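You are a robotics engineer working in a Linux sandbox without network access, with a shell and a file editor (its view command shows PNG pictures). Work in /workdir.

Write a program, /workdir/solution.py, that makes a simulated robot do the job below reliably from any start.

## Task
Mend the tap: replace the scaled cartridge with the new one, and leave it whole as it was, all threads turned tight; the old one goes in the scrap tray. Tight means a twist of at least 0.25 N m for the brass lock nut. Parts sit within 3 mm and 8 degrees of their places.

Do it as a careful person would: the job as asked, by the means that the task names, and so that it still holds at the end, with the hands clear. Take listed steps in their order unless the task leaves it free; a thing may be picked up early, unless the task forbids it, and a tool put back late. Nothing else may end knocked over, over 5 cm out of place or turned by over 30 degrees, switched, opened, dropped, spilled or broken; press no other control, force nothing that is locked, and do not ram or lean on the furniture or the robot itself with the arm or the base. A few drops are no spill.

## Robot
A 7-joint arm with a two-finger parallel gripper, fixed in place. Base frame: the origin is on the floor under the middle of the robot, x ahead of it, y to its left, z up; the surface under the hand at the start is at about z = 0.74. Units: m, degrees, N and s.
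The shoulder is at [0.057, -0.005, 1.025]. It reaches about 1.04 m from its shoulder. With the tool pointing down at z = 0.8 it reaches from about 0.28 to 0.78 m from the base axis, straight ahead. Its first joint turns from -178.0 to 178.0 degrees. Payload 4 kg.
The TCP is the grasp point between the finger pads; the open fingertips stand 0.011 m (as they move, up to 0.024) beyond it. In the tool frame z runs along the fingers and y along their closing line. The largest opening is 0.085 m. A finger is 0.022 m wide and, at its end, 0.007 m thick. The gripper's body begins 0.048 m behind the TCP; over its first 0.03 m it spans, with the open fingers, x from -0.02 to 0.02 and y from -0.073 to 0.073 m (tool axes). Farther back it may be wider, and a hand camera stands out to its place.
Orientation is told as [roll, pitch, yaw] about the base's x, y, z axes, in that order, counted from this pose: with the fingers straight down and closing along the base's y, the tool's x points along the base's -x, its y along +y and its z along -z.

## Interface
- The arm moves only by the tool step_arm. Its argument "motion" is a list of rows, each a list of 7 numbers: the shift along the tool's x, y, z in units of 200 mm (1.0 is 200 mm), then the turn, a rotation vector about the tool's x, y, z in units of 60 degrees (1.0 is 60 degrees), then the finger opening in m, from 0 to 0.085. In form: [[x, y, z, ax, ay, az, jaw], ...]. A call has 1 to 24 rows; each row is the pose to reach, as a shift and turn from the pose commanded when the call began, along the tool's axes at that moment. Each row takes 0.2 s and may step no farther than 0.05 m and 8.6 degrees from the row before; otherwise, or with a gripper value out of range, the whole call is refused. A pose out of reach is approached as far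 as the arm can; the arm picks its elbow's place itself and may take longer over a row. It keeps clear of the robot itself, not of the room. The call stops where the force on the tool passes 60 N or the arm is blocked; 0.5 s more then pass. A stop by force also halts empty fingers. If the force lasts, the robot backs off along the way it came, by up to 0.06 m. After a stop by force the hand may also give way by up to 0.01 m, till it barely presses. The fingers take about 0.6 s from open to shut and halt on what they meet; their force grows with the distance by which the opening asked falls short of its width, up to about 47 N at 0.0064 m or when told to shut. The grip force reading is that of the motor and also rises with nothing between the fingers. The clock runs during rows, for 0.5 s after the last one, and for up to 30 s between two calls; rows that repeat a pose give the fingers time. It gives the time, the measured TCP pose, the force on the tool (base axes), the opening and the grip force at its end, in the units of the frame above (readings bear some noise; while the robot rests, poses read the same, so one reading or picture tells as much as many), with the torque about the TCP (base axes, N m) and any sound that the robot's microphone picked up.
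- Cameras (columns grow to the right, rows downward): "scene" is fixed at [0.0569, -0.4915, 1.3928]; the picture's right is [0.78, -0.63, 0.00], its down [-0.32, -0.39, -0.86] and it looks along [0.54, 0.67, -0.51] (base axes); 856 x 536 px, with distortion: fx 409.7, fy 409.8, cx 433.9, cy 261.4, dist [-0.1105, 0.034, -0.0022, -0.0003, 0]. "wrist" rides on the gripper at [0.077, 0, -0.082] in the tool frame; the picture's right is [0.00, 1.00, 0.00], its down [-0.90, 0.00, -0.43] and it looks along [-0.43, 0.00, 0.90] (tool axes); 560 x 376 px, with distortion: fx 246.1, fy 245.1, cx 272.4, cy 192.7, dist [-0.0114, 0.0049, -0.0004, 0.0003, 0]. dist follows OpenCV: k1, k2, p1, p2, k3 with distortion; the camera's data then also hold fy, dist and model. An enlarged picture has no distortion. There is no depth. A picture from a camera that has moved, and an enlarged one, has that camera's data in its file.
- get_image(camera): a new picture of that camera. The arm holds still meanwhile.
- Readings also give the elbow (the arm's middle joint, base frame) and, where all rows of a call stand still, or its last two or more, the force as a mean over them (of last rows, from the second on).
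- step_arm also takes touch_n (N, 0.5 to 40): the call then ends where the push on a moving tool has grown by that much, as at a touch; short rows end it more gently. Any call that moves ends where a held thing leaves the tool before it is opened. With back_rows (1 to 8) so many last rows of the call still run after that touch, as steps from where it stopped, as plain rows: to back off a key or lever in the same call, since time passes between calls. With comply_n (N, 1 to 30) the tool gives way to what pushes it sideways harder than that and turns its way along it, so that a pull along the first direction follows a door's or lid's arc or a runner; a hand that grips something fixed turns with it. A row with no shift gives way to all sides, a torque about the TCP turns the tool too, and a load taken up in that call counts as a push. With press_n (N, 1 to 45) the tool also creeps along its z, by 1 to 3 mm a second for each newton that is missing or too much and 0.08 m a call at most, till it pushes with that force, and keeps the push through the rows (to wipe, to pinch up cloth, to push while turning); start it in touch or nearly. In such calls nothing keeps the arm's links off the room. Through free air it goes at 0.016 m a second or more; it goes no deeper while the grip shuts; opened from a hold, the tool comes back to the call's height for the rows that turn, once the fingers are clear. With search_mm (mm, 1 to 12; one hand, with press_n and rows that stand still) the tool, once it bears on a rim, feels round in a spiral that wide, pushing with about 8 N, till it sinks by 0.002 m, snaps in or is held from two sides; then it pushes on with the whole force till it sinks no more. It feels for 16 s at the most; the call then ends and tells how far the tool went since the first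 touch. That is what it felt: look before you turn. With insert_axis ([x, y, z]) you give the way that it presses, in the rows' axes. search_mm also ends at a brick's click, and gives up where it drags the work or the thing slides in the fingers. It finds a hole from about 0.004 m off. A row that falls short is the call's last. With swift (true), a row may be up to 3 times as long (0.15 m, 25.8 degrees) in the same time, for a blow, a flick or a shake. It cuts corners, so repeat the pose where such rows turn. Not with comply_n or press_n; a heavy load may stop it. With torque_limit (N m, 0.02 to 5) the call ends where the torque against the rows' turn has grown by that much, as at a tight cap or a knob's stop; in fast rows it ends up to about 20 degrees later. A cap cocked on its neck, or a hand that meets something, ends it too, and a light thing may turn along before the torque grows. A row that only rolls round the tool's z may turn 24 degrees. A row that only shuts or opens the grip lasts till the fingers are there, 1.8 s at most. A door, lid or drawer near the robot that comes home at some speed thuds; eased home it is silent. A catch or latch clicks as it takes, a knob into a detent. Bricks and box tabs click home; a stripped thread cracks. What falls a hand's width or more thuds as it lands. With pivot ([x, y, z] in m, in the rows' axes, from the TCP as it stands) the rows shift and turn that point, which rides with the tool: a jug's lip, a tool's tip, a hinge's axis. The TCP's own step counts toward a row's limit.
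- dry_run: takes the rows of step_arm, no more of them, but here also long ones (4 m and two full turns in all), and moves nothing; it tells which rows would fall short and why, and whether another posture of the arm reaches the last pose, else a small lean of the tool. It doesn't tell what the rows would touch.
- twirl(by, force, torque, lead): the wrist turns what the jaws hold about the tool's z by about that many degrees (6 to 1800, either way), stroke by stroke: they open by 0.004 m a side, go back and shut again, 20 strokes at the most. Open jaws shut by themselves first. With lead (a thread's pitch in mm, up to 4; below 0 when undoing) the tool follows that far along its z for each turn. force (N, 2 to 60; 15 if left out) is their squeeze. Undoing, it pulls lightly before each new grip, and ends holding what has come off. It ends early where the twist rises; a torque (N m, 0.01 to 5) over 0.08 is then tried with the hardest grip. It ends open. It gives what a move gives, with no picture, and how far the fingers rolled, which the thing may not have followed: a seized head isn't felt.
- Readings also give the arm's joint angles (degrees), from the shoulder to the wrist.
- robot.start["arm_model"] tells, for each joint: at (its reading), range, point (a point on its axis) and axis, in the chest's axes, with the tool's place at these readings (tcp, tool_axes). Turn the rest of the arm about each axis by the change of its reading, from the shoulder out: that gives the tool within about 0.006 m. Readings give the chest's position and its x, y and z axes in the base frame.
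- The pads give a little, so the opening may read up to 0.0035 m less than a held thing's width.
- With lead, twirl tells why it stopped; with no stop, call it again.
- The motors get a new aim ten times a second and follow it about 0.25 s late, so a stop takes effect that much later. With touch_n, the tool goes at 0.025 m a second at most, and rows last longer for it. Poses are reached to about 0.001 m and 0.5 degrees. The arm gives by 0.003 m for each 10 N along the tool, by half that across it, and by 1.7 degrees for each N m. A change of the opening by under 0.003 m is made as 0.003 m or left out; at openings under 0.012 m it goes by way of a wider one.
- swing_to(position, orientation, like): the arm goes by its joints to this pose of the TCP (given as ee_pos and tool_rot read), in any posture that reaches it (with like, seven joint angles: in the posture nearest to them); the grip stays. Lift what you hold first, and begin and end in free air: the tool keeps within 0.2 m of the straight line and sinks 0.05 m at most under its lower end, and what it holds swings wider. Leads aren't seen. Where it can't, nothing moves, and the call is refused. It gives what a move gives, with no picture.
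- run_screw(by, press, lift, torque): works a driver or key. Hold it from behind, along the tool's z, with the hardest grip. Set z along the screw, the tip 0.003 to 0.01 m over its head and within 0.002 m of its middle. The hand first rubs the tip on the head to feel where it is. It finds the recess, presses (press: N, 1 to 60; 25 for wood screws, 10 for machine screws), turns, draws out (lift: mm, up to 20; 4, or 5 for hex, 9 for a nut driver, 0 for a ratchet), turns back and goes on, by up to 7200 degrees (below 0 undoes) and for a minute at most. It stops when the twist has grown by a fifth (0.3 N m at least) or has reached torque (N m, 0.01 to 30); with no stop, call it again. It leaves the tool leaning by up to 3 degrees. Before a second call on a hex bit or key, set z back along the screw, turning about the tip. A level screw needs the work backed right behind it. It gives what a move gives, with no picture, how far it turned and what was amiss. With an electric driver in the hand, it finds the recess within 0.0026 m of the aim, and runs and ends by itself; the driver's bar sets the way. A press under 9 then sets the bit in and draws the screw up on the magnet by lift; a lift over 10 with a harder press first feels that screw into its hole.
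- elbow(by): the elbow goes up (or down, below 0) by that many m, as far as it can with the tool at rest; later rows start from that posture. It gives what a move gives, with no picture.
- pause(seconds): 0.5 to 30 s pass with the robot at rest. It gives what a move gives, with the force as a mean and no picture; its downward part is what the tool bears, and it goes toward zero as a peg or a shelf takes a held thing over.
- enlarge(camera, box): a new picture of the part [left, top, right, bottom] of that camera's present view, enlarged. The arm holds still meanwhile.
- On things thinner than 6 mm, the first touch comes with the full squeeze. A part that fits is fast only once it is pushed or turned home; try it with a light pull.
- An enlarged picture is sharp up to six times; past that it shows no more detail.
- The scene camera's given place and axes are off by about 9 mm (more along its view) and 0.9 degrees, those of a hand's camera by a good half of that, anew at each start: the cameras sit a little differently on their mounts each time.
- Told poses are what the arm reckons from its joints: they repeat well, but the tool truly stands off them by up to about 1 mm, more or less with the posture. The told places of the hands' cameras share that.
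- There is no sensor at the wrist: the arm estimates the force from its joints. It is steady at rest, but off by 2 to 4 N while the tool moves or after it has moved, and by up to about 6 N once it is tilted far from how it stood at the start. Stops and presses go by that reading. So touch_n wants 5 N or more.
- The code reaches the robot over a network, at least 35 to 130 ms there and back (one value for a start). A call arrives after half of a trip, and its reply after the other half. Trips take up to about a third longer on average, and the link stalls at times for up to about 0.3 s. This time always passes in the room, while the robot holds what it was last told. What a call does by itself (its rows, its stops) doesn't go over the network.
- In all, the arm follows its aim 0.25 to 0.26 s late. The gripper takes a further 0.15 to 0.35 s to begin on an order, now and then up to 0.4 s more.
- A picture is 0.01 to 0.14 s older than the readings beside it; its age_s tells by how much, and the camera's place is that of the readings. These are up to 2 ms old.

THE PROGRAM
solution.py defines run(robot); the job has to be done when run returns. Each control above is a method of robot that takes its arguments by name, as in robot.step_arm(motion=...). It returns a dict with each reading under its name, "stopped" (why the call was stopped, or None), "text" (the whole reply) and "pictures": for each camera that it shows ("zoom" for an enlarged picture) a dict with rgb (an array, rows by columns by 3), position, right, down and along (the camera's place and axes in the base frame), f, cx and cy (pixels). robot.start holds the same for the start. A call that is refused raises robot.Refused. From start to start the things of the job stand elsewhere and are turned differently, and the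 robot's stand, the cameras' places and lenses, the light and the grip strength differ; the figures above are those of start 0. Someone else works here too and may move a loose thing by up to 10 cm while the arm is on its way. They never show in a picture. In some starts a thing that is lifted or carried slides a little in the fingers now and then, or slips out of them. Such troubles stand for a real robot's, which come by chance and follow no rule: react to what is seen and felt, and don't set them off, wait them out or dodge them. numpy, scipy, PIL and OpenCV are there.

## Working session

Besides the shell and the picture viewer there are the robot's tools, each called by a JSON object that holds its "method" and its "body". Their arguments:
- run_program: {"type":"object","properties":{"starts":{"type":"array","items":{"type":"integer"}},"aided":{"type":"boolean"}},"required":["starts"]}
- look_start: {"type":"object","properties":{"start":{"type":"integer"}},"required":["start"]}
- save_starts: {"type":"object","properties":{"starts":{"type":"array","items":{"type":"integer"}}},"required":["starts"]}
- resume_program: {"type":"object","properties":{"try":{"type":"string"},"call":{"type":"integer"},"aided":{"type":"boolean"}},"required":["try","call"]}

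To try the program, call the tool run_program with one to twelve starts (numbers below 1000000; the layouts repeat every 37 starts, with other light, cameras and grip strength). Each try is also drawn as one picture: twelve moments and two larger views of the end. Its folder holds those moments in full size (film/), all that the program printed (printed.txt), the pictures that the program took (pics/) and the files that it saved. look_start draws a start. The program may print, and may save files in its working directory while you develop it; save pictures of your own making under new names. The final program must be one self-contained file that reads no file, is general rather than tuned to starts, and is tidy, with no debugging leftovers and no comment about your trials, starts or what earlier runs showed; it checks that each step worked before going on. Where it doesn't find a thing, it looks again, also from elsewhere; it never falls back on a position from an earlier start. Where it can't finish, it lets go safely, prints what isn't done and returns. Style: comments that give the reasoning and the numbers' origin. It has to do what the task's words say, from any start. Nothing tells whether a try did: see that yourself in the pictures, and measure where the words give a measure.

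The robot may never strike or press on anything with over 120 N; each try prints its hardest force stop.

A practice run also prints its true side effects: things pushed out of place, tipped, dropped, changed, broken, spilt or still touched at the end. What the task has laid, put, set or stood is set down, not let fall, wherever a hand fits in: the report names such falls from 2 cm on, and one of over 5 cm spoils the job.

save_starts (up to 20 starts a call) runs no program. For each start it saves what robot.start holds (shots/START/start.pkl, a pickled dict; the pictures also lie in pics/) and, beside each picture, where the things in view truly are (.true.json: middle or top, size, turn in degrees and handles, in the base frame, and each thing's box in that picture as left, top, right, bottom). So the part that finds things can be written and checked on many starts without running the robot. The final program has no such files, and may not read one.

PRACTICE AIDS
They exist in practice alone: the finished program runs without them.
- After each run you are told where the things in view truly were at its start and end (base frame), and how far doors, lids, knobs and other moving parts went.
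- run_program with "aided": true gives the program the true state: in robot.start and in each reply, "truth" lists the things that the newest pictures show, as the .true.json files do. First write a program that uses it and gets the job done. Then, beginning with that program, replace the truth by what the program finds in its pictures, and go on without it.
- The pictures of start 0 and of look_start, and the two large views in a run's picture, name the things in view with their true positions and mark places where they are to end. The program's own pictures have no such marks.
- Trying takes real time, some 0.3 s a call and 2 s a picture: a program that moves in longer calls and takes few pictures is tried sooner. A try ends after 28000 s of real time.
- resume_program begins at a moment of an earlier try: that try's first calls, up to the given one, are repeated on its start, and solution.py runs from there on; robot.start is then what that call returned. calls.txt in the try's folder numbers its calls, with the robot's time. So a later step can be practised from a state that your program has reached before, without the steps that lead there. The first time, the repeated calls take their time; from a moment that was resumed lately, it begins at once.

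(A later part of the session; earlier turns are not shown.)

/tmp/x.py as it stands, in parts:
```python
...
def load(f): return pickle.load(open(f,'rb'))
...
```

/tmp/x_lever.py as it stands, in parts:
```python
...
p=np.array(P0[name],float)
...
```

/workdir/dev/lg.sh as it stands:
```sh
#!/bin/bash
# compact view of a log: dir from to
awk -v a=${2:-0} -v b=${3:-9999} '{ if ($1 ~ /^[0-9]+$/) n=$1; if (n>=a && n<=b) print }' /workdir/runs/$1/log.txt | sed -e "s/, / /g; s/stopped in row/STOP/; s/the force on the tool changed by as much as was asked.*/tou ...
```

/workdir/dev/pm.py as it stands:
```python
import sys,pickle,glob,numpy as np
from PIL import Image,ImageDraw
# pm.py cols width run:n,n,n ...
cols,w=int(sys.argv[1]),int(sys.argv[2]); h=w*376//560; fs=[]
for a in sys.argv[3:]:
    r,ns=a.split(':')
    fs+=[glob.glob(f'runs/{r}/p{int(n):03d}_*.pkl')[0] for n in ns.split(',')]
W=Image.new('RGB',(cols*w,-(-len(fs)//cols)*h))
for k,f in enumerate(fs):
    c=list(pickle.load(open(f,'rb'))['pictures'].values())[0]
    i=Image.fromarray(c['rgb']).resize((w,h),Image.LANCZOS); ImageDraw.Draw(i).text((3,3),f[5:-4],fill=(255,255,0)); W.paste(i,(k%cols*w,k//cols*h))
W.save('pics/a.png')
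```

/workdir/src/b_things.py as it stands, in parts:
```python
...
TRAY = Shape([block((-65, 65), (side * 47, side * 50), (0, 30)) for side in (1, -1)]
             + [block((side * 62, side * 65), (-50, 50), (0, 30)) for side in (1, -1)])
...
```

{"method": "run_program", "body": {"starts": [110,111,112,113,114,115,116,117,118,119,120,121], "aided": true}}

```text
start 110: the program ran to its end; ended at 442 s after 250 calls; force stops 0; side effects: none; picture: runs/026_start110/film.png
truly, at the start (base frame, m): new cartridge middle [0.452, -0.118, 0.775], turned 150.0 degrees; chrome dome shroud middle [0.6, -0.05, 0.861], turned -90.0 degrees; chrome mixer lever middle [0.563, -0.05, 0.897], turned -90.0 degrees; scrap tray top [0.624, 0.193, 0.744], turned -91.0 degrees
truly, at the end (base frame, m): new cartridge middle [0.452, -0.118, 0.775], turned 150.0 degrees; brass lock nut middle [0.411, -0.25, 0.748], turned -66.0 degrees; chrome dome shroud middle [0.559, -0.246, 0.756], turned -111.0 degrees; chrome mixer lever middle [0.46, 0.087, 0.756], turned -77.0 degrees; scaled cartridge middle [0.599, -0.067, 0.882], turned -103.0 degrees; scrap tray top [0.624, 0.193, 0.744], turned -91.0 degrees
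[18] MONKEY drops lever off at [565.0, -6.0, 195.0]
[20] Setback: the lever slipped out of the fingers.
[81] MONKEY drops old cartridge off at [580.0, 1.0, 204.0]
[83] Setback: the old cartridge slipped out of the fingers.
[106] Setback: the fingers didn't find the old cartridge.
[131] Setback: the fingers didn't find the old cartridge.
[149] Setback: out of reach.
[172] Setback: the fingers didn't find the old cartridge.
[195] Setback: the fingers didn't find the old cartridge.
[220] Setback: the fingers didn't find the old cartridge.
[241] Setback: the fingers didn't find the old cartridge.
[250] Not done: put the old cartridge in the tray; put the new cartridge on; put the nut on; put the shroud on; put the lever on; check the tap.

start 111: the program ran to its end; ended at 423 s after 215 calls; force stops 0; side effects: none; picture: runs/026_start111/film.png
truly, at the start (base frame, m): chrome dome shroud middle [0.65, 0.05, 0.861], turned -90.0 degrees; chrome mixer lever middle [0.613, 0.05, 0.897], turned -90.0 degrees; scrap tray top [0.655, 0.228, 0.744], turned -104.0 degrees
truly, at the end (base frame, m): chrome dome shroud middle [0.65, 0.05, 0.861], turned -29.0 degrees; chrome mixer lever middle [0.613, 0.05, 0.897], turned -89.0 degrees; scaled cartridge middle [0.656, 0.228, 0.779], turned 16.0 degrees; scrap tray top [0.655, 0.228, 0.744], turned -104.0 degrees; scrap tray middle [0.655, 0.228, 0.755], turned -104.0 degrees
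[17] Setback: the lever slipped out of the fingers.
[142] MONKEY drops shroud on at [484.0, -77.0, 187.0]
[144] Setback: the shroud slipped out of the fingers.
[215] The tap is mended, and the old cartridge is in the tray.

start 112: the program ran to its end; ended at 467 s after 265 calls; force stops 0; side effects: none; picture: runs/026_start112/film.png
truly, at the start (base frame, m): new cartridge middle [0.647, -0.175, 0.775], turned 179.0 degrees; chrome dome shroud middle [0.65, 0.1, 0.861], turned -90.0 degrees; chrome mixer lever middle [0.613, 0.1, 0.897], turned -90.0 degrees; scrap tray top [0.626, 0.277, 0.744], turned -66.0 degrees
truly, at the end (base frame, m): new cartridge middle [0.647, -0.175, 0.775], turned 179.0 degrees; brass lock nut middle [0.65, 0.1, 0.856], turned -90.0 degrees; chrome dome shroud middle [0.256, 0.287, 0.725], turned 162.0 degrees; chrome mixer lever middle [0.49, -0.016, 0.756], turned -92.0 degrees; scaled cartridge middle [0.648, 0.1, 0.86], turned -90.0 degrees; scrap tray top [0.626, 0.277, 0.744], turned -66.0 degrees; scrap tray middle [0.626, 0.277, 0.755], turned -66.0 degrees; mixer tap leaflet middle [0.876, -0.039, 0.873], turned -95.0 degrees
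[30] MONKEY drops shroud off at [461.0, 211.0, 195.0]
[32] Setback: the shroud slipped out of the fingers.
[62] Setback: the shroud is no longer where it was.
[105] Setback: the shroud is no longer where it was.
[146] Setback: the shroud is nowhere to be seen.
[175] Setback: the shroud is no longer where it was.
[208] Setback: the fingers didn't find the shroud.
[227] Setback: the shroud is no longer where it was.
[260] Setback: the fingers didn't find the shroud.
[265] Not done: take the shroud off; take the nut off; put the old cartridge in the tray; put the new cartridge on; put the nut on; put the shroud on; put the lever on; check the tap.

start 113: the program ran to its end; ended at 606 s after 361 calls; force stops 0; side effects: none; picture: runs/026_start113/film.png
truly, at the start (base frame, m): new cartridge middle [0.498, -0.056, 0.775], turned -70.0 degrees; chrome dome shroud middle [0.6, 0.05, 0.861], turned -90.0 degrees; chrome mixer lever middle [0.563, 0.05, 0.897], turned -90.0 degrees; scrap tray top [0.565, 0.27, 0.744], turned -89.0 degrees
truly, at the end (base frame, m): brass lock nut middle [0.594, -0.151, 0.754], turned -100.0 degrees; chrome dome shroud middle [0.41, 0.151, 0.756], turned -72.0 degrees; chrome mixer lever middle [0.56, -0.088, 0.75], turned 10.0 degrees; scaled cartridge middle [0.569, 0.271, 0.779], turned 22.0 degrees; scrap tray top [0.565, 0.27, 0.744], turned -89.0 degrees; mixer tap leaflet middle [0.827, -0.226, 0.873], turned -104.0 degrees; scrap tray middle [0.565, 0.27, 0.755], turned -89.0 degrees
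[21] MONKEY drops lever off at [609.0, -7.0, 198.0]
[23] Setback: the lever slipped out of the fingers.
[125] MONKEY drops nut on at [593.0, 34.0, 191.0]
[127] Setback: the nut slipped out of the fingers.
[151] Setback: the fingers didn't find the nut.
[178] Setback: there is no room to set the lever down.
[180] Setback: there is no room to set the lever down.
[182] Setback: there is no room to set the lever down.
[184] Setback: there is no room to set the lever down.
[185] MONKEY drops lever on at [503.0, -86.0, 141.0]
[187] Setback: the lever slipped out of the fingers.
[245] Setback: the nut is no longer where it was.
[278] Setback: the nut is no longer where it was.
[323] Setback: the nut is no longer where it was.
[356] Setback: the nut is no longer where it was.
[361] Not done: put the nut on; put the shroud on; put the lever on; check the tap.

start 114: the program ran to its end; ended at 436 s after 243 calls; force stops 0; side effects: none; picture: runs/026_start114/film.png
truly, at the start (base frame, m): new cartridge middle [0.681, -0.136, 0.775], turned -128.0 degrees; chrome dome shroud middle [0.65, 0.05, 0.861], turned -90.0 degrees; chrome mixer lever middle [0.613, 0.05, 0.897], turned -90.0 degrees; scrap tray top [0.531, 0.208, 0.744], turned -116.0 degrees
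truly, at the end (base frame, m): chrome dome shroud middle [0.65, 0.05, 0.861], turned -108.0 degrees; chrome mixer lever middle [0.613, 0.051, 0.897], turned -91.0 degrees; scaled cartridge middle [0.533, 0.211, 0.779], turned 21.0 degrees; scrap tray top [0.531, 0.208, 0.744], turned -116.0 degrees; scrap tray middle [0.531, 0.208, 0.755], turned -116.0 degrees
[30] MONKEY drops shroud off at [572.0, -210.0, 93.0]
[32] Setback: the shroud slipped out of the fingers.
[96] MONKEY drops new cartridge on at [670.0, -57.0, 197.0]
[98] Setback: the new cartridge slipped out of the fingers.
[243] The tap is mended, and the old cartridge is in the tray.

start 115: the program ran to its end; ended at 946 s after 592 calls; force stops 0; side effects: tap worn was dropped, not set down; tap nut was dropped, not set down; picture: runs/026_start115/film.png
truly, at the start (base frame, m): new cartridge middle [0.045, -0.679, 0.775], turned -105.0 degrees; chrome dome shroud middle [0.15, -0.55, 0.861], turned 180.0 degrees; chrome mixer lever middle [0.15, -0.513, 0.897], turned 180.0 degrees; scrap tray top [0.36, -0.493, 0.744], turned 143.0 degrees
truly, at the end (base frame, m): chrome dome shroud middle [0.15, -0.55, 0.861], turned 89.0 degrees; chrome mixer lever middle [0.151, -0.513, 0.897], turned 178.0 degrees; scaled cartridge middle [0.358, -0.493, 0.761], turned -148.0 degrees; scrap tray top [0.362, -0.494, 0.744], turned 142.0 degrees; scrap tray middle [0.362, -0.494, 0.755], turned 142.0 degrees; mixer tap leaflet middle [0.018, -0.841, 0.873], turned -179.0 degrees
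[21] MONKEY drops lever off at [96.0, -553.0, 194.0]
[23] Setback: the lever slipped out of the fingers.
[43] MONKEY drops shroud off at [70.0, -548.0, 191.0]
[45] Setback: the shroud slipped out of the fingers.
[87] Setback: the nut slipped out of the fingers.
[120] MONKEY drops nut off at [198.0, -454.0, 192.0]
[122] Setback: the nut slipped out of the fingers.
[158] Setback: the shroud is no longer where it was.
[247] MONKEY drops old cartridge off at [292.0, -415.0, 204.0]
[249] Setback: the old cartridge slipped out of the fingers.
[272] Setback: the fingers didn't find the old cartridge.
[316] Setback: the old cartridge isn't in the tray.
[339] Setback: the fingers didn't find the old cartridge.
[389] MONKEY drops nut on at [212.0, -390.0, 188.0]
[391] Setback: the nut slipped out of the fingers.
[449] Setback: the shroud slipped out of the fingers.
[521] Setback: the lever slipped out of the fingers.
[542] Setback: the lever didn't come to rest where it should.
[592] The tap is mended, and the old cartridge is in the tray.

start 116: the program ran to its end; ended at 985 s after 549 calls; force stops 0; side effects: none; picture: runs/026_start116/film.png
truly, at the start (base frame, m): new cartridge middle [0.542, 0.04, 0.775], turned 105.0 degrees; chrome dome shroud middle [0.65, 0.1, 0.861], turned -90.0 degrees; chrome mixer lever middle [0.613, 0.1, 0.897], turned -90.0 degrees; scrap tray top [0.68, 0.295, 0.744], turned -76.0 degrees
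truly, at the end (base frame, m): new cartridge middle [0.648, 0.1, 0.86], turned -90.0 degrees; brass lock nut middle [0.65, 0.1, 0.856], turned -100.0 degrees; chrome dome shroud middle [0.685, -0.188, 0.725], turned 160.0 degrees; chrome mixer lever middle [0.606, 0.28, 0.771], turned -72.0 degrees; scaled cartridge middle [0.685, 0.297, 0.779], turned 14.0 degrees; scrap tray top [0.683, 0.296, 0.744], turned -76.0 degrees; mixer tap leaflet middle [0.866, -0.072, 0.873], turned -105.0 degrees
[19] MONKEY drops lever off at [539.0, 250.0, 96.0]
[21] Setback: the lever slipped out of the fingers.
[43] MONKEY drops shroud off at [604.0, -109.0, 92.0]
[45] Setback: the shroud slipped out of the fingers.
[68] Setback: the fingers didn't find the shroud.
[145] Setback: the nut doesn't come off.
[243] Setback: the shroud slipped out of the fingers.
[274] Setback: the fingers didn't find the shroud.
[311] Setback: the fingers didn't find the shroud.
[362] Setback: the shroud is no longer where it was.
[402] Setback: the shroud is no longer where it was.
[443] Setback: the shroud is no longer where it was.
[483] Setback: the shroud is no longer where it was.
[529] Setback: the shroud is no longer where it was.
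[549] Not done: put the shroud on; put the lever on; check the tap.

start 117: the program ran to its end; ended at 432 s after 230 calls; force stops 0; side effects: none; picture: runs/026_start117/film.png
truly, at the start (base frame, m): new cartridge middle [0.7, -0.126, 0.775], turned 129.0 degrees; chrome dome shroud middle [0.6, 0.0, 0.861], turned -90.0 degrees; chrome mixer lever middle [0.563, 0.0, 0.897], turned -90.0 degrees; scrap tray top [0.609, 0.198, 0.744], turned -53.0 degrees; scrap tray middle [0.609, 0.198, 0.755], turned -53.0 degrees
truly, at the end (base frame, m): chrome dome shroud middle [0.6, 0.0, 0.861], turned -90.0 degrees; chrome mixer lever middle [0.563, 0.001, 0.897], turned -90.0 degrees; scaled cartridge middle [0.611, 0.197, 0.779], turned 20.0 degrees; scrap tray top [0.609, 0.198, 0.744], turned -53.0 degrees; scrap tray middle [0.609, 0.198, 0.755], turned -53.0 degrees
[30] MONKEY drops shroud off at [446.0, 124.0, 160.0]
[32] Setback: the shroud slipped out of the fingers.
[67] MONKEY drops nut off at [601.0, -55.0, 193.0]
[69] Setback: the nut slipped out of the fingers.
[197] Setback: the lever slipped out of the fingers.
[230] The tap is mended, and the old cartridge is in the tray.

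start 118: the program ran to its end; ended at 386 s after 241 calls; force stops 0; side effects: none; picture: runs/026_start118/film.png
truly, at the start (base frame, m): new cartridge middle [0.582, -0.186, 0.775], turned 113.0 degrees; chrome dome shroud middle [0.6, -0.05, 0.861], turned -90.0 degrees; chrome mixer lever middle [0.563, -0.05, 0.897], turned -90.0 degrees; scrap tray top [0.59, 0.131, 0.744], turned -60.0 degrees
truly, at the end (base frame, m): new cartridge middle [0.712, -0.199, 0.756], turned 168.0 degrees; brass lock nut middle [0.55, -0.311, 0.748], turned -139.0 degrees; chrome dome shroud middle [0.504, -0.141, 0.756], turned -112.0 degrees; chrome mixer lever middle [0.438, 0.061, 0.756], turned -81.0 degrees; scaled cartridge middle [0.592, 0.133, 0.779], turned 19.0 degrees; scrap tray top [0.59, 0.131, 0.744], turned -60.0 degrees; mixer tap leaflet middle [0.854, -0.371, 0.873], turned -80.0 degrees; scrap tray middle [0.59, 0.131, 0.755], turned -60.0 degrees
[31] MONKEY drops shroud off at [461.0, -177.0, 194.0]
[33] Setback: the shroud slipped out of the fingers.
[67] Setback: the nut slipped out of the fingers.
[120] MONKEY drops new cartridge on at [581.0, -178.0, 196.0]
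[122] Setback: the new cartridge slipped out of the fingers.
[140] Setback: the hand had no room to take the new cartridge.
[155] Setback: the hand had no room to take the new cartridge.
[170] Setback: the hand had no room to take the new cartridge.
[185] Setback: the hand had no room to take the new cartridge.
[200] Setback: the hand had no room to take the new cartridge.
[215] Setback: the hand had no room to take the new cartridge.
[230] Setback: the hand had no room to take the new cartridge.
[241] Not done: put the new cartridge on; put the nut on; put the shroud on; put the lever on; check the tap.

start 119: the program ran to its end; ended at 333 s after 195 calls; force stops 0; side effects: none; picture: runs/026_start119/film.png
truly, at the start (base frame, m): new cartridge middle [0.452, 0.114, 0.775], turned 162.0 degrees; chrome dome shroud middle [0.65, 0.05, 0.861], turned -90.0 degrees; chrome mixer lever middle [0.613, 0.05, 0.897], turned -90.0 degrees; scrap tray top [0.691, 0.265, 0.744], turned -98.0 degrees
truly, at the end (base frame, m): new cartridge middle [0.452, 0.114, 0.775], turned 162.0 degrees; brass lock nut middle [0.65, 0.05, 0.856], turned -90.0 degrees; chrome dome shroud middle [0.335, 0.437, 0.737], turned -5.0 degrees; chrome mixer lever middle [0.485, -0.069, 0.756], turned -102.0 degrees; scaled cartridge middle [0.648, 0.05, 0.86], turned -90.0 degrees; scrap tray top [0.691, 0.265, 0.744], turned -98.0 degrees; scrap tray middle [0.691, 0.265, 0.755], turned -98.0 degrees; mixer tap leaflet middle [0.869, -0.231, 0.873], turned -73.0 degrees
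[30] MONKEY drops shroud off at [511.0, 218.0, 194.0]
[32] Setback: the shroud slipped out of the fingers.
[50] Setback: out of reach.
[73] Setback: the fingers didn't find the shroud.
[107] Setback: the fingers didn't find the shroud.
[123] Setback: the shroud is no longer where it was.
[156] Setback: out of reach.
[172] Setback: out of reach.
[190] Setback: out of reach.
[195] Not done: take the shroud off; take the nut off; put the old cartridge in the tray; put the new cartridge on; put the nut on; put the shroud on; put the lever on; check the tap.

start 120: the program ran to its end; ended at 618 s after 368 calls; force stops 0; side effects: none; picture: runs/026_start120/film.png
truly, at the start (base frame, m): new cartridge middle [0.638, -0.134, 0.775], turned 171.0 degrees; chrome dome shroud middle [0.65, 0.0, 0.861], turned -90.0 degrees; chrome mixer lever middle [0.613, 0.0, 0.897], turned -90.0 degrees; scrap tray top [0.521, 0.186, 0.744], turned -117.0 degrees; scrap tray middle [0.521, 0.186, 0.755], turned -117.0 degrees
truly, at the end (base frame, m): chrome dome shroud middle [0.65, 0.0, 0.861], turned 59.0 degrees; chrome mixer lever middle [0.613, 0.0, 0.897], turned -90.0 degrees; scaled cartridge middle [0.525, 0.186, 0.779], turned 24.0 degrees; scrap tray top [0.521, 0.186, 0.744], turned -117.0 degrees; scrap tray middle [0.521, 0.186, 0.755], turned -117.0 degrees
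[20] MONKEY drops lever off at [508.0, -117.0, 95.0]
[22] Setback: the lever slipped out of the fingers.
[43] MONKEY drops shroud off at [566.0, -224.0, 194.0]
[45] Setback: the shroud slipped out of the fingers.
[69] Setback: the fingers didn't find the shroud.
[193] Setback: the new cartridge isn't home.
[272] MONKEY drops shroud on at [606.0, -124.0, 189.0]
[274] Setback: the shroud slipped out of the fingers.
[319] MONKEY drops lever on at [504.0, -104.0, 66.0]
[321] Setback: the lever slipped out of the fingers.
[368] The tap is mended, and the old cartridge is in the tray.

start 121: the program ran to its end; ended at 490 s after 277 calls; force stops 0; side effects: none; picture: runs/026_start121/film.png
truly, at the start (base frame, m): new cartridge middle [0.568, -0.184, 0.775], turned -17.0 degrees; chrome dome shroud middle [0.6, 0.0, 0.861], turned -90.0 degrees; chrome mixer lever middle [0.563, 0.0, 0.897], turned -90.0 degrees; scrap tray top [0.668, 0.208, 0.744], turned -123.0 degrees
truly, at the end (base frame, m): chrome dome shroud middle [0.6, 0.0, 0.861], turned 71.0 degrees; chrome mixer lever middle [0.563, 0.001, 0.897], turned -90.0 degrees; scaled cartridge middle [0.669, 0.21, 0.779], turned 19.0 degrees; scrap tray top [0.668, 0.208, 0.744], turned -123.0 degrees; scrap tray middle [0.668, 0.208, 0.755], turned -123.0 degrees; mixer tap leaflet middle [0.88, -0.137, 0.873], turned -78.0 degrees
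[28] MONKEY drops shroud off at [446.0, -123.0, 159.0]
[30] Setback: the shroud slipped out of the fingers.
[47] Setback: the fingers didn't find the shroud.
[64] Setback: the fingers didn't find the shroud.
[86] Setback: the fingers didn't find the shroud.
[144] MONKEY drops new cartridge on at [568.0, -182.0, 198.0]
[146] Setback: the new cartridge slipped out of the fingers.
[245] Setback: the lever slipped out of the fingers.
[277] The tap is mended, and the old cartridge is in the tray.
```

```bash
cd /workdir; cat > dev/f.sh <<'EOF'
#!/bin/bash
# fits, truths, setbacks only
dev/lg.sh $1 $2 $3 ${4:-125} | awk '{ if ($1 ~ /^[0-9]+$/) {n=$1; if ($0 ~ /STOP|reach|blocked/ && $0 !~ /dry/) print $1,$2,$5,$6,$7,$8,$9,$10,$NF} else print n":"$0 }' | grep -v -e 'fit TRAY' -e 'found .* True' | sed 's/  */ /g'
EOF
chmod +x dev/f.sh; dev/f.sh 026_start110 81 135; ls runs/026_start110/p0[89]* runs/026_start110/p1[0-3]* | sed 's/.*\/p//; s/.pkl//' | tr '\n' ' '; echo; dev/f.sh 026_start113 125 250
```

```text
81:>>> MONKEY drops old cartridge off at [580.0 1.0 204.0]
83:>>> Setback: the old cartridge slipped out of the fingers.
85: fit CARTRIDGE 0.72 [449.0 -119.3 0] [0 0 59.9] 291
85: T new cartridge [0.452 -0.118 0.775] 150.0 tilt 0 [0.74 0.811]
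87: fit LEVER 0.59 [494.1 94.2 0] [0 0 -169.1] 489
87: T mixer lever [0.46 0.087 0.756] -77.0 tilt 0 [0.74 0.771]
89: fit SHROUD 0.58 [557.0 -244.6 0] [0 0 1.5] 303
89: T dome shroud [0.559 -0.246 0.756] -111.0 tilt 0 [0.74 0.772]
91: fit NUT 0.82 [408.9 -248.4 0] [0 0 1.2] 268
91: T brass lock nut [0.411 -0.25 0.748] -66.0 tilt 0 [0.74 0.757]
101: fit CARTRIDGE 0.26 [165.7 26.3 17.3] [-179.8 -90.0 0] 421
101: found old cartridge False
101: T scaled cartridge [0.606 -0.066 0.878] -102.0 tilt 62 [0.84 0.916]
106:>>> Setback: the fingers didn't find the old cartridge.
108: fit CARTRIDGE 0.72 [449.1 -119.3 0] [0 0 60.3] 291
108: T new cartridge [0.452 -0.118 0.775] 150.0 tilt 0 [0.74 0.811]
110: fit LEVER 0.58 [494.4 94.3 0] [0 0 -169.0] 487
110: T mixer lever [0.46 0.087 0.756] -77.0 tilt 0 [0.74 0.771]
112: fit SHROUD 0.58 [556.9 -244.7 0] [0 0 -1.4] 306
112: T dome shroud [0.559 -0.246 0.756] -111.0 tilt 0 [0.74 0.772]
114: fit NUT 0.82 [409.1 -248.4 0] [0 0 1.7] 270
114: T brass lock nut [0.411 -0.25 0.748] -66.0 tilt 0 [0.74 0.757]
124: fit CARTRIDGE 0.26 [165.0 -26.0 17.3] [179.9 -90.0 0] 423
126: fit CARTRIDGE 0.28 [164.8 -106.0 17.3] [-179.7 -90.0 0] 433
126: found old cartridge False
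126: T scaled cartridge [0.604 -0.066 0.879] -103.0 tilt 54 [0.839 0.92]
131:>>> Setback: the fingers didn't find the old cartridge.
133: fit CARTRIDGE 0.72 [448.9 -119.0 0] [0 0 59.9] 294
133: T new cartridge [0.452 -0.118 0.775] 150.0 tilt 0 [0.74 0.811]
135: fit LEVER 0.59 [494.1 94.1 0] [0 0 -169.0] 488
135: T mixer lever [0.46 0.087 0.756] -77.0 tilt 0 [0.74 0.771]
080_lift_clear_regard 086_find_examine 088_find_examine 090_find_examine 092_find_examine 094_find__find 096_find__find 098_find__find 100_find__find 102_find_examine 109_find_examine 111_find_examine 113_find_examine 115_find_examine 117_find__find 119_find__find 121_find__find 123_find__find 125_find_examine 127_find_examine 134_find_examine 136_find_examine 138_find_examine 
125:>>> MONKEY drops nut on at [593.0 34.0 191.0]
127:>>> Setback: the nut slipped out of the fingers.
129: fit LEVER 0.61 [568.3 -57.3 20.9] [90.0 6.7 -71.3] 435
129: T mixer lever [0.564 -0.097 0.757] -72.0 tilt 90 [0.73 0.784]
131: fit SHROUD 0.64 [410.0 149.7 0] [0 0 -0.1] 312
131: T dome shroud [0.41 0.151 0.756] -72.0 tilt 0 [0.74 0.772]
142: fit NUT 0.13 [446.7 -109.5 23.2] [-8.9 90.0 0] 266
144: fit NUT 0.7 [587.0 -72.5 23.2] [60.5 90.0 0] 142
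146: fit NUT 0.41 [582.3 -101.2 23.2] [164.2 90.0 0] 122
146: found nut False
146: T brass lock nut [0.592 -0.078 0.764] -150.0 tilt 90 [0.732 0.796]
151:>>> Setback: the fingers didn't find the nut.
153: fit LEVER 0.6 [568.2 -57.6 20.9] [90.0 6.7 -71.3] 439
153: T mixer lever [0.564 -0.097 0.757] -72.0 tilt 90 [0.73 0.784]
155: fit SHROUD 0.64 [410.2 149.5 0] [0 0 0.4] 313
155: T dome shroud [0.41 0.151 0.756] -72.0 tilt 0 [0.74 0.772]
165: fit NUT 0.1 [447.8 -102.0 23.2] [-13.9 90.0 0] 262
167: fit NUT 0.66 [585.7 -72.9 23.2] [60.5 90.0 0] 142
169: fit NUT 0.63 [564.3 -106.7 23.2] [-10.9 90.0 0] 258
169: T brass lock nut [0.592 -0.078 0.764] -150.0 tilt 90 [0.732 0.796]
171: fit LEVER 0.61 [568.4 -57.4 20.9] [90.0 6.7 -71.1] 440
171: T mixer lever [0.564 -0.097 0.757] -72.0 tilt 90 [0.73 0.784]
173: note pick [0.6002] [0.1 0 0.1] [0 -0.1 0]
177: note regard [0.6747] [-2.2 -3.4 0.4] [0 0 -3.6]
177: T mixer lever [0.564 -0.096 0.787] -75.0 tilt 90 [0.76 0.814]
177:>>> Setback: there is no room to set the lever down.
179: note regard [0.706] [-2.4 -2.1 0.8] [0 0 -6.4]
179: T mixer lever [0.565 -0.096 0.817] -75.0 tilt 90 [0.79 0.844]
179:>>> Setback: there is no room to set the lever down.
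181: note regard [0.6604] [-2.2 -2.7 0.7] [0 0 -5.3]
181: T mixer lever [0.565 -0.096 0.847] -74.0 tilt 90 [0.82 0.874]
181:>>> Setback: there is no room to set the lever down.
183: note regard [0.6529] [-1.9 -2.2 0.7] [0 0 -8.1]
183: T mixer lever [0.564 -0.096 0.878] -73.0 tilt 90 [0.851 0.904]
183:>>> Setback: there is no room to set the lever down.
185:>>> MONKEY drops lever on at [503.0 -86.0 141.0]
187:>>> Setback: the lever slipped out of the fingers.
189: fit SHROUD 0.65 [409.9 149.7 0] [0 0 -1.0] 310
189: T dome shroud [0.41 0.151 0.756] -72.0 tilt 0 [0.74 0.772]
191: fit NUT 0.67 [574.9 -116.9 23.2] [169.2 90.0 0] 140
193: fit NUT 0.24 [567.7 -95.2 23.2] [169.9 90.0 0] 292
203: fit NUT 0.44 [555.2 -52.1 17.3] [180.0 0 176.5] 405
205: fit NUT 0.09 [447.9 -101.4 23.2] [-12.7 90.0 0] 261
207: fit NUT 0.66 [630.4 -43.5 23.2] [57.0 90.0 0] 144
209: fit NUT 0.59 [642.4 -58.0 23.2] [-123.1 90.0 0] 250
209: T brass lock nut [0.636 -0.049 0.764] -146.0 tilt 89 [0.73 0.798]
211: fit NUT 0.69 [640.7 -57.5 23.2] [-122.9 90.0 0] 145
213: fit NUT 0.56 [640.7 -55.4 23.2] [-122.2 90.0 0] 286
213: T brass lock nut [0.636 -0.049 0.764] -146.0 tilt 89 [0.73 0.798]
215: fit NUT 0.55 [640.3 -55.7 23.2] [-122.1 90.0 0] 282
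215: note pick [0.5488] [0 0.5 0] [0.1 0 0]
219: note regard [0.5752] [-1.8 0.4 -1.3] [0 0 0]
219: T brass lock nut [0.637 -0.049 0.794] -147.0 tilt 89 [0.76 0.828]
223 run_ [591.0 -147.8 31.8] [0 -0.1 134.3] touc
226: fit NUT 0.76 [590.2 -144.4 23.2] [45.0 90.0 0] 301
228: fit NUT 0.61 [602.8 -154.7 23.2] [-135.2 90.0 0] 286
228: T brass lock nut [0.597 -0.149 0.765] -135.0 tilt 90 [0.731 0.798]
231: fit NUT 0.66 [602.5 -156.2 23.2] [-135.0 90.0 0] 242
231: note pick [0.6601] [0 1.3 -0.8] [0.2 0 0]
235: note regard [0.669] [-0.2 0.6 -0.3] [0 -0.5 0]
235: T brass lock nut [0.597 -0.15 0.794] -135.0 tilt 90 [0.76 0.827]
239 run_ [598.6 -154.7 30.4] [0 -34.7 133.9] tou
242: fit NUT 0.66 [596.8 -153.8 0] [0 0 -5.2] 278
242: T brass lock nut [0.596 -0.152 0.754] -82.0 tilt 13 [0.738 0.77]
244: note pick [0.2025] [-0.1 0.1 0] [0 0 -0.4]
244:>>> Setback: the nut is no longer where it was.
247: fit SHROUD 0.64 [410.3 149.5 0] [0 0 0.6] 311
247: T dome shroud [0.41 0.151 0.756] -72.0 tilt 0 [0.74 0.772]
249: fit NUT 0.65 [596.6 -153.8 0] [0 0 0.9] 275
249: T brass lock nut [0.596 -0.152 0.754] -82.0 tilt 13 [0.738 0.77]
```

```bash
cd /workdir && python3 dev/pm.py 4 450 026_start110:94,96,98,100 026_start113:139,145,147,170,243,245 026_start118:$(ls runs/026_start118/p13[0-9]*examine* | tail -1 | sed 's/.*\/p//; s/_.*//'),$(ls runs/026_start118/p13[0-9]*find__find* | tail -3 | head -1 | sed 's/.*\/p//; s/_.*//')
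```

```text
ls: cannot access 'runs/026_start118/p13[0-9]*examine*': No such file or directory
Traceback (most recent call last):
  File "/workdir/dev/pm.py", line 7, in <module>
    fs+=[glob.glob(f'runs/{r}/p{int(n):03d}_*.pkl')[0] for n in ns.split(',')]
                                ~~~^^^
ValueError: invalid literal for int() with base 10: ''
```

View /workdir/pics/a.png

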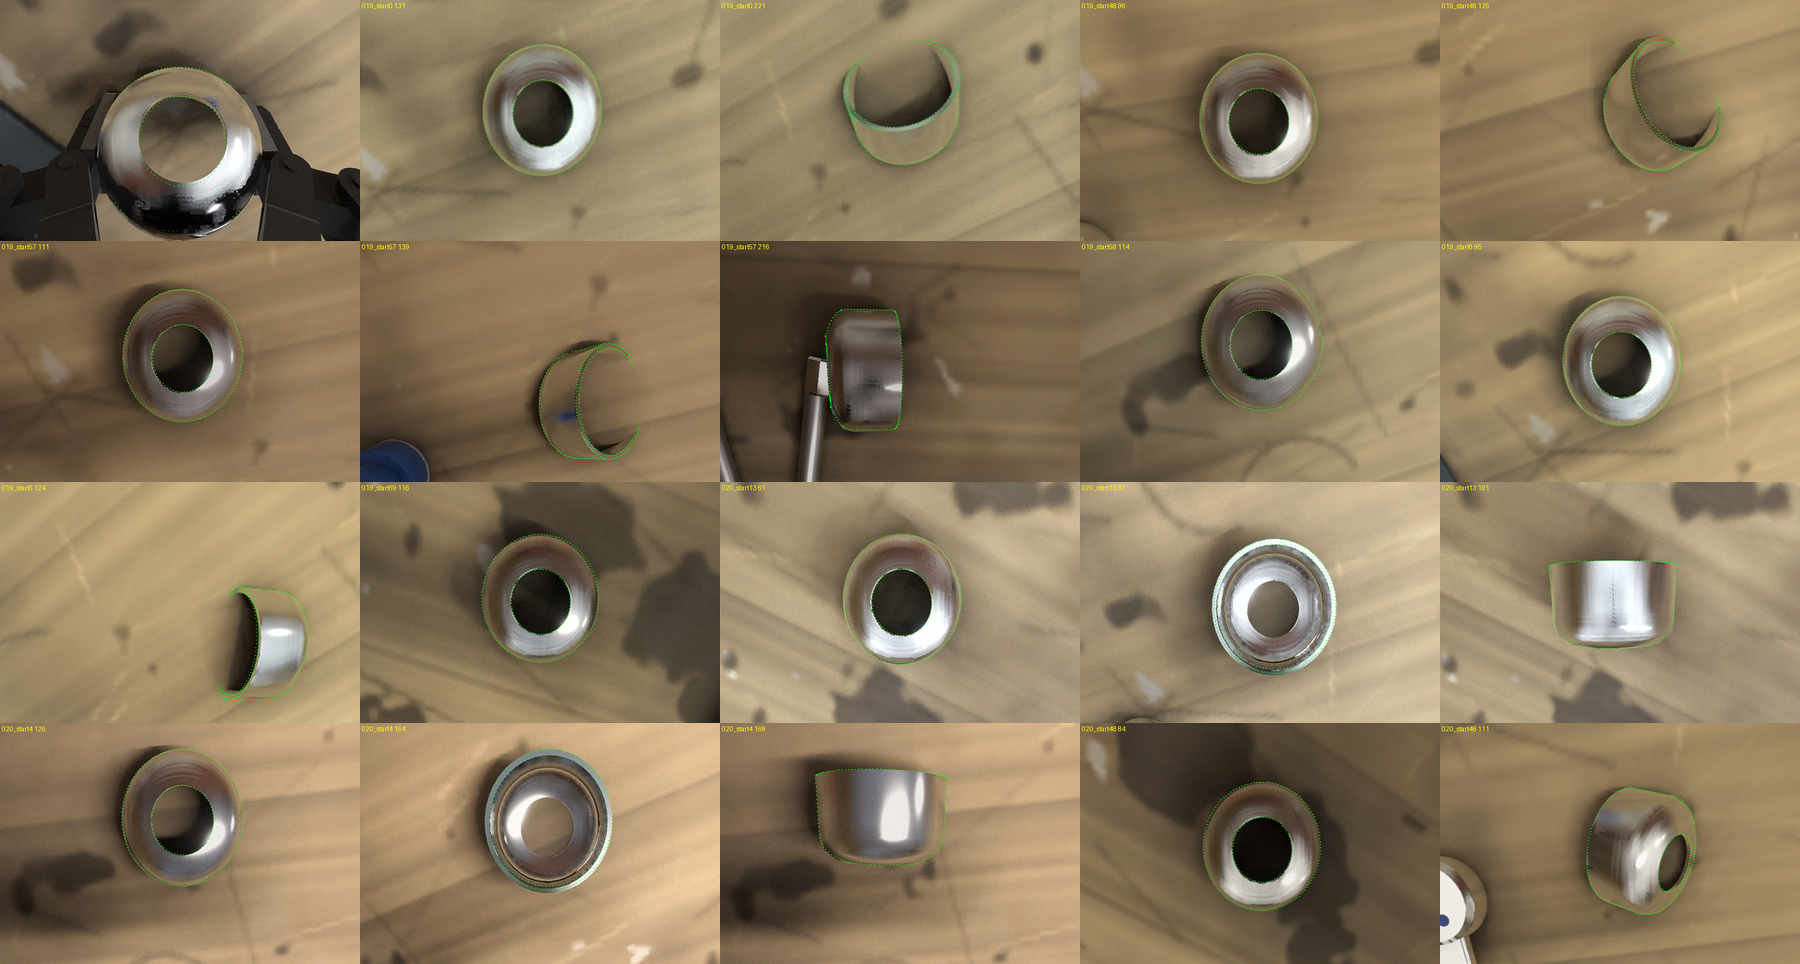

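```bash
cd /workdir && cat > dev/pm.py <<'EOF'
import sys,pickle,glob,os,numpy as np
from PIL import Image,ImageDraw
# pm.py cols width run:n,a-b,a-b/tag ...
cols,w=int(sys.argv[1]),int(sys.argv[2]); h=w*376//560; fs=[]
if os.path.exists('pics/a.png'): os.remove('pics/a.png')
for a in sys.argv[3:]:
    r,ns=a.split(':'); al=sorted(glob.glob(f'runs/{r}/p[0-9]*.pkl')); num=lambda f:int(f.split('/p')[-1].split('_')[0])
    for n in ns.split(','):
        n,_,tag=n.partition('/'); lo,hi=(map(int,n.split('-')) if '-' in n else (int(n),int(n)))
        fs+=[f for f in al if lo<=num(f)<=hi and tag in f]
W=Image.new('RGB',(cols*w,-(-len(fs)//cols)*h))
for k,f in enumerate(fs):
    c=list(pickle.load(open(f,'rb'))['pictures'].values())[0]
    i=Image.fromarray(c['rgb']).resize((w,h),Image.LANCZOS); ImageDraw.Draw(i).text((3,3),f[5:-4],fill=(255,255,0)); W.paste(i,(k%cols*w,k//cols*h))
W.save('pics/a.png')
EOF
python3 dev/pm.py 4 400 026_start110:96,100 026_start113:145,147,170,243,245 026_start118:135-140; dev/f.sh 026_start118 128 141
```

```text
128: fit NUT 0.85 [549.4 -310.5 0] [0 0 -3.5] 276
128: T brass lock nut [0.55 -0.311 0.748] -139.0 tilt 0 [0.74 0.757]
139: fit CARTRIDGE 0.53 [704.0 -234.4 17.3] [-100.4 -90.0 0] 383
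139: T new cartridge [0.712 -0.199 0.756] 168.0 tilt 90 [0.731 0.782]
139:>>> Setback: the hand had no room to take the new cartridge.
```

View /workdir/pics/a.png

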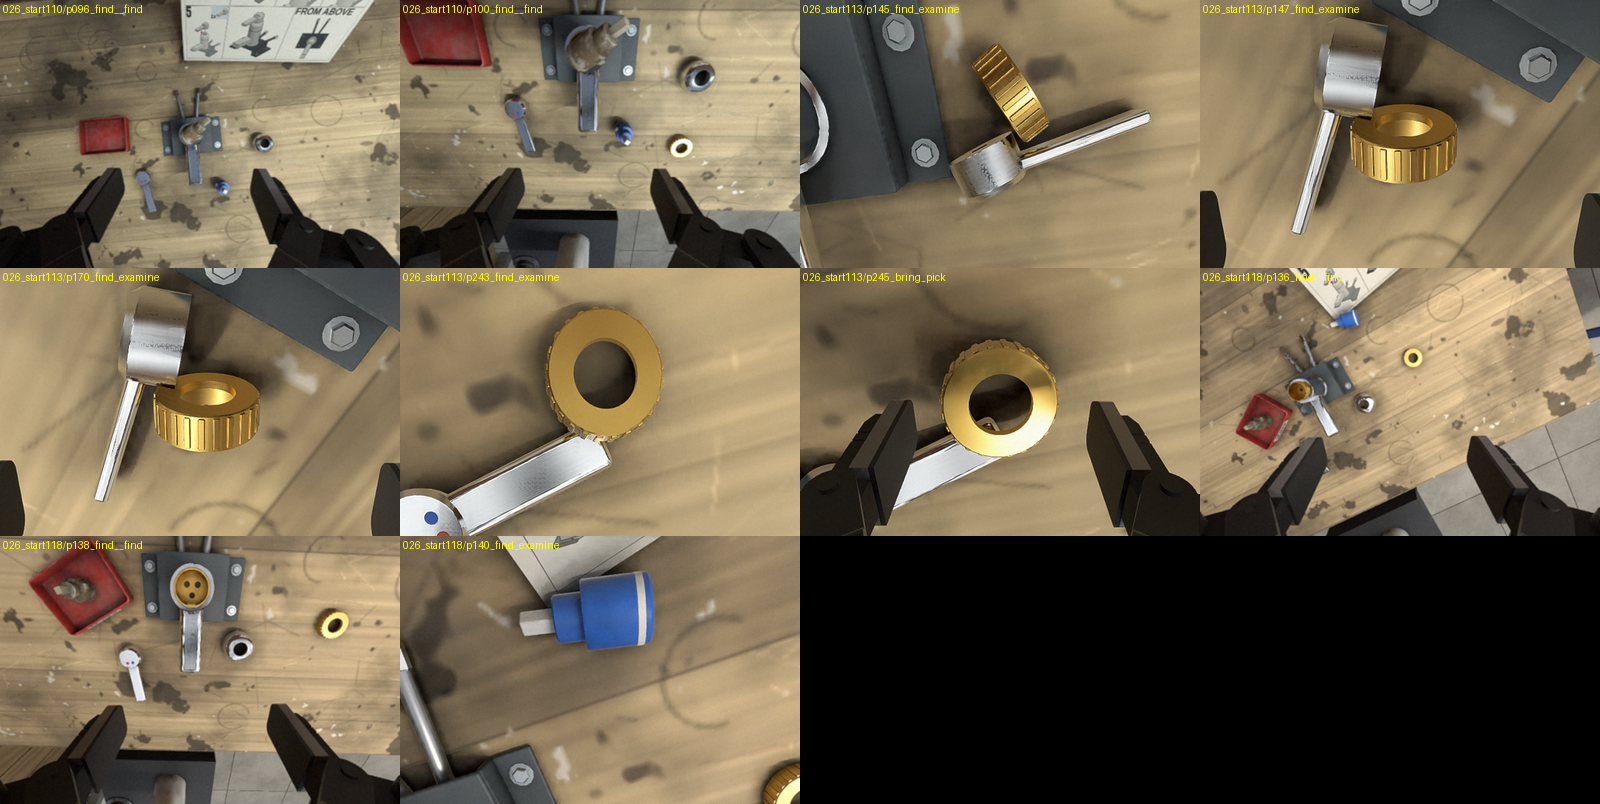

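```bash
cd /workdir && for r in 112:30:150 119:30:125 116:243:365; do IFS=: read s a b <<< $r; echo "== $s"; dev/f.sh 026_start$s $a $b 100 | grep -v -e LEVER -e 'T mixer' -e CARTRIDGE -e 'cartridge' -e 'NUT' -e 'T brass' | sed 's/T dome shroud/T/; s/fit SHROUD/f/; s/>>> Setback: the//' | cut -c1-75; done
```

```text
== 112
30:>>> MONKEY drops shroud off at [461.0 211.0 195.0]
32: shroud slipped out of the fingers.
47: f 0.42 [219.5 311.7 10.3] [180.0 72.0 178.9] 283
47: T [0.256 0.287 0.725] 162.0 tilt 90 [0.687 0.764]
49: f 0.37 [184.9 333.5 10.3] [-180.0 72.0 -179.6] 285
59: f 0.43 [220.5 311.6 10.3] [-180.0 72.0 178.3] 281
59: T [0.256 0.287 0.725] 162.0 tilt 90 [0.687 0.764]
61: f 0.16 [204.0 340.0 10.3] [-180.0 72.0 -176.2] 276
61: note pick [0.1582] [5.4 27.9 -16.5] [-5.2 -0.1 -1.7]
61: shroud is no longer where it was.
68: f 0.38 [185.5 334.1 10.3] [-180.0 72.0 -179.5] 289
78: f 0.43 [220.5 311.6 10.3] [-180.0 72.0 178.9] 284
78: T [0.256 0.287 0.725] 162.0 tilt 90 [0.687 0.764]
80: f 0.38 [185.7 334.5 10.3] [-180.0 72.0 -179.4] 290
90: f 0.43 [220.7 311.5 10.3] [180.0 72.0 178.6] 283
90: T [0.256 0.287 0.725] 162.0 tilt 90 [0.687 0.764]
92: f 0.37 [186.2 333.9 10.3] [-180.0 72.0 -179.5] 289
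102: f 0.43 [220.4 311.6 10.3] [-180.0 72.0 178.4] 285
102: T [0.256 0.287 0.725] 162.0 tilt 90 [0.687 0.764]
104: f 0.16 [208.3 338.8 10.3] [-180.0 72.0 -176.9] 271
104: note pick [0.1571] [4.0 26.9 -12.2] [-4.5 -0.1 -1.5]
104: shroud is no longer where it was.
111: f 0.38 [185.5 332.3 10.3] [-180.0 72.0 -179.5] 287
121: f 0.43 [220.7 311.3 10.3] [180.0 72.0 178.8] 284
121: T [0.256 0.287 0.725] 162.0 tilt 90 [0.687 0.764]
123: f 0.38 [186.3 332.0 10.3] [-180.0 72.0 -179.5] 286
133: f 0.43 [220.8 311.3 10.3] [180.0 72.0 178.6] 284
133: T [0.256 0.287 0.725] 162.0 tilt 90 [0.687 0.764]
135: f 0.37 [186.0 333.8 10.3] [-180.0 72.0 -179.3] 289
145: f 0.42 [220.7 311.7 10.3] [180.0 72.0 177.5] 284
145: found shroud False
145: T [0.256 0.287 0.725] 162.0 tilt 90 [0.687 0.764]
145: shroud is nowhere to be seen.
== 119
30:>>> MONKEY drops shroud off at [511.0 218.0 194.0]
32: shroud slipped out of the fingers.
46: f 0.25 [400.1 359.4 10.3] [180.0 72.0 -99.1] 300
48: f 0.47 [210.2 5.2 27.5] [0.5 90.0 0] 371
50:>>> Setback: out of reach.
64: f 0.39 [342.5 425.1 27.5] [163.3 90.0 0] 381
66: f 0.56 [460.2 -53.6 27.5] [101.9 90.0 0] 372
68: f 0.34 [205.4 5.8 10.3] [-180.0 72.0 -157.4] 250
68: found shroud False
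68: T [0.321 0.431 0.737] 53.0 tilt 90 [0.704 0.77]
73: fingers didn't find the shroud.
87: f 0.31 [371.3 436.9 10.3] [180.0 72.0 -27.7] 277
87: T [0.351 0.449 0.737] -116.0 tilt 89 [0.704 0.77]
89: f 0.25 [353.6 451.5 10.3] [180.0 72.0 -48.0] 297
99: f 0.3 [343.7 406.0 10.3] [180.0 72.0 -129.2] 244
101: f 0.33 [221.1 138.2 10.3] [180.0 72.0 88.8] 275
101: T [0.35 0.422 0.737] 124.0 tilt 89 [0.704 0.77]
103: f 0.3 [218.7 144.9 10.3] [-180.0 72.0 86.6] 158
103: note pick [0.3039] [2.1 -2.5 -6.4] [2.1 0 0.7]
107: fingers didn't find the shroud.
113: f 0.43 [220.7 102.0 27.5] [0.9 90.0 0] 360
115: f 0.39 [246.6 113.7 27.5] [179.9 90.0 0] 186
115: T [0.337 0.442 0.737] -20.0 tilt 89 [0.704 0.77]
117: f 0.41 [246.4 121.1 27.5] [179.9 90.0 0] 184
117: T [0.339 0.445 0.737] -33.0 tilt 89 [0.704 0.77]
119: f 0.4 [246.4 127.8 27.5] [179.9 90.0 0] 185
119: T [0.341 0.448 0.737] -46.0 tilt 89 [0.704 0.77]
122: f 0.19 [254.1 116.6 27.5] [-178.8 90.0 0] 379
122: note pick [0.1867] [0 11.2 -7.7] [1.3 0 0]
122: shroud is no longer where it was.
== 116
243: shroud slipped out of the fingers.
265: f 0.29 [549.8 106.0 10.3] [180.0 72.0 81.8] 279
267: f 0.45 [679.3 -168.0 27.5] [109.9 90.0 0] 375
267: T [0.685 -0.188 0.725] 160.0 tilt 90 [0.69 0.76]
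270: f 0.24 [680.3 -170.0 27.5] [115.3 90.0 0] 238
270: note pick [0.244] [0 1.6 1.5] [5.4 0 0]
274: fingers didn't find the shroud.
278: f 0.29 [687.7 -163.1 10.3] [180.0 72.0 65.2] 281
288: f 0.31 [545.3 103.9 10.3] [180.0 72.0 90.6] 278
290: f 0.44 [681.2 -168.4 27.5] [109.8 90.0 0] 379
290: T [0.685 -0.188 0.725] 160.0 tilt 90 [0.69 0.76]
292: f 0.3 [686.8 -162.8 10.3] [180.0 72.0 68.9] 279
302: f 0.31 [550.8 105.8 10.3] [180.0 72.0 94.7] 289
304: f 0.44 [681.4 -168.4 27.5] [109.9 90.0 0] 379
304: T [0.685 -0.188 0.725] 160.0 tilt 90 [0.69 0.76]
307: f 0.34 [694.1 -175.3 27.5] [106.6 90.0 0] 240
307: note pick [0.3394] [0 14.4 2.2] [-3.3 0 0]
311: fingers didn't find the shroud.
327: f 0.29 [688.3 -162.8 10.3] [180.0 72.0 64.1] 278
337: f 0.3 [551.8 105.7 10.3] [180.0 72.0 94.4] 287
339: f 0.34 [857.8 -286.5 10.3] [180.0 72.0 75.3] 244
341: f 0.45 [682.3 -168.7 27.5] [109.8 90.0 0] 382
341: T [0.685 -0.188 0.725] 160.0 tilt 90 [0.69 0.76]
343: f 0.28 [689.5 -162.8 10.3] [180.0 72.0 61.7] 278
353: f 0.29 [551.1 105.4 10.3] [-180.0 72.0 92.9] 287
356: f 0.34 [828.0 -318.5 27.5] [-0.1 90.0 0] 325
358: f 0.45 [682.4 -168.9 27.5] [109.9 90.0 0] 380
358: T [0.685 -0.188 0.725] 160.0 tilt 90 [0.69 0.76]
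361: f 0.19 [691.0 -179.6 27.5] [108.9 90.0 0] 264
361: note pick [0.1896] [0 11.8 7.1] [-1.0 0 0]
361: shroud is no longer where it was.
```

```bash
cd /workdir && python3 dev/pm.py 4 400 026_start112:39,48,62 026_start119:39,47,49,65,88 026_start116:259,266,268,271
```

```text
(no output)
```

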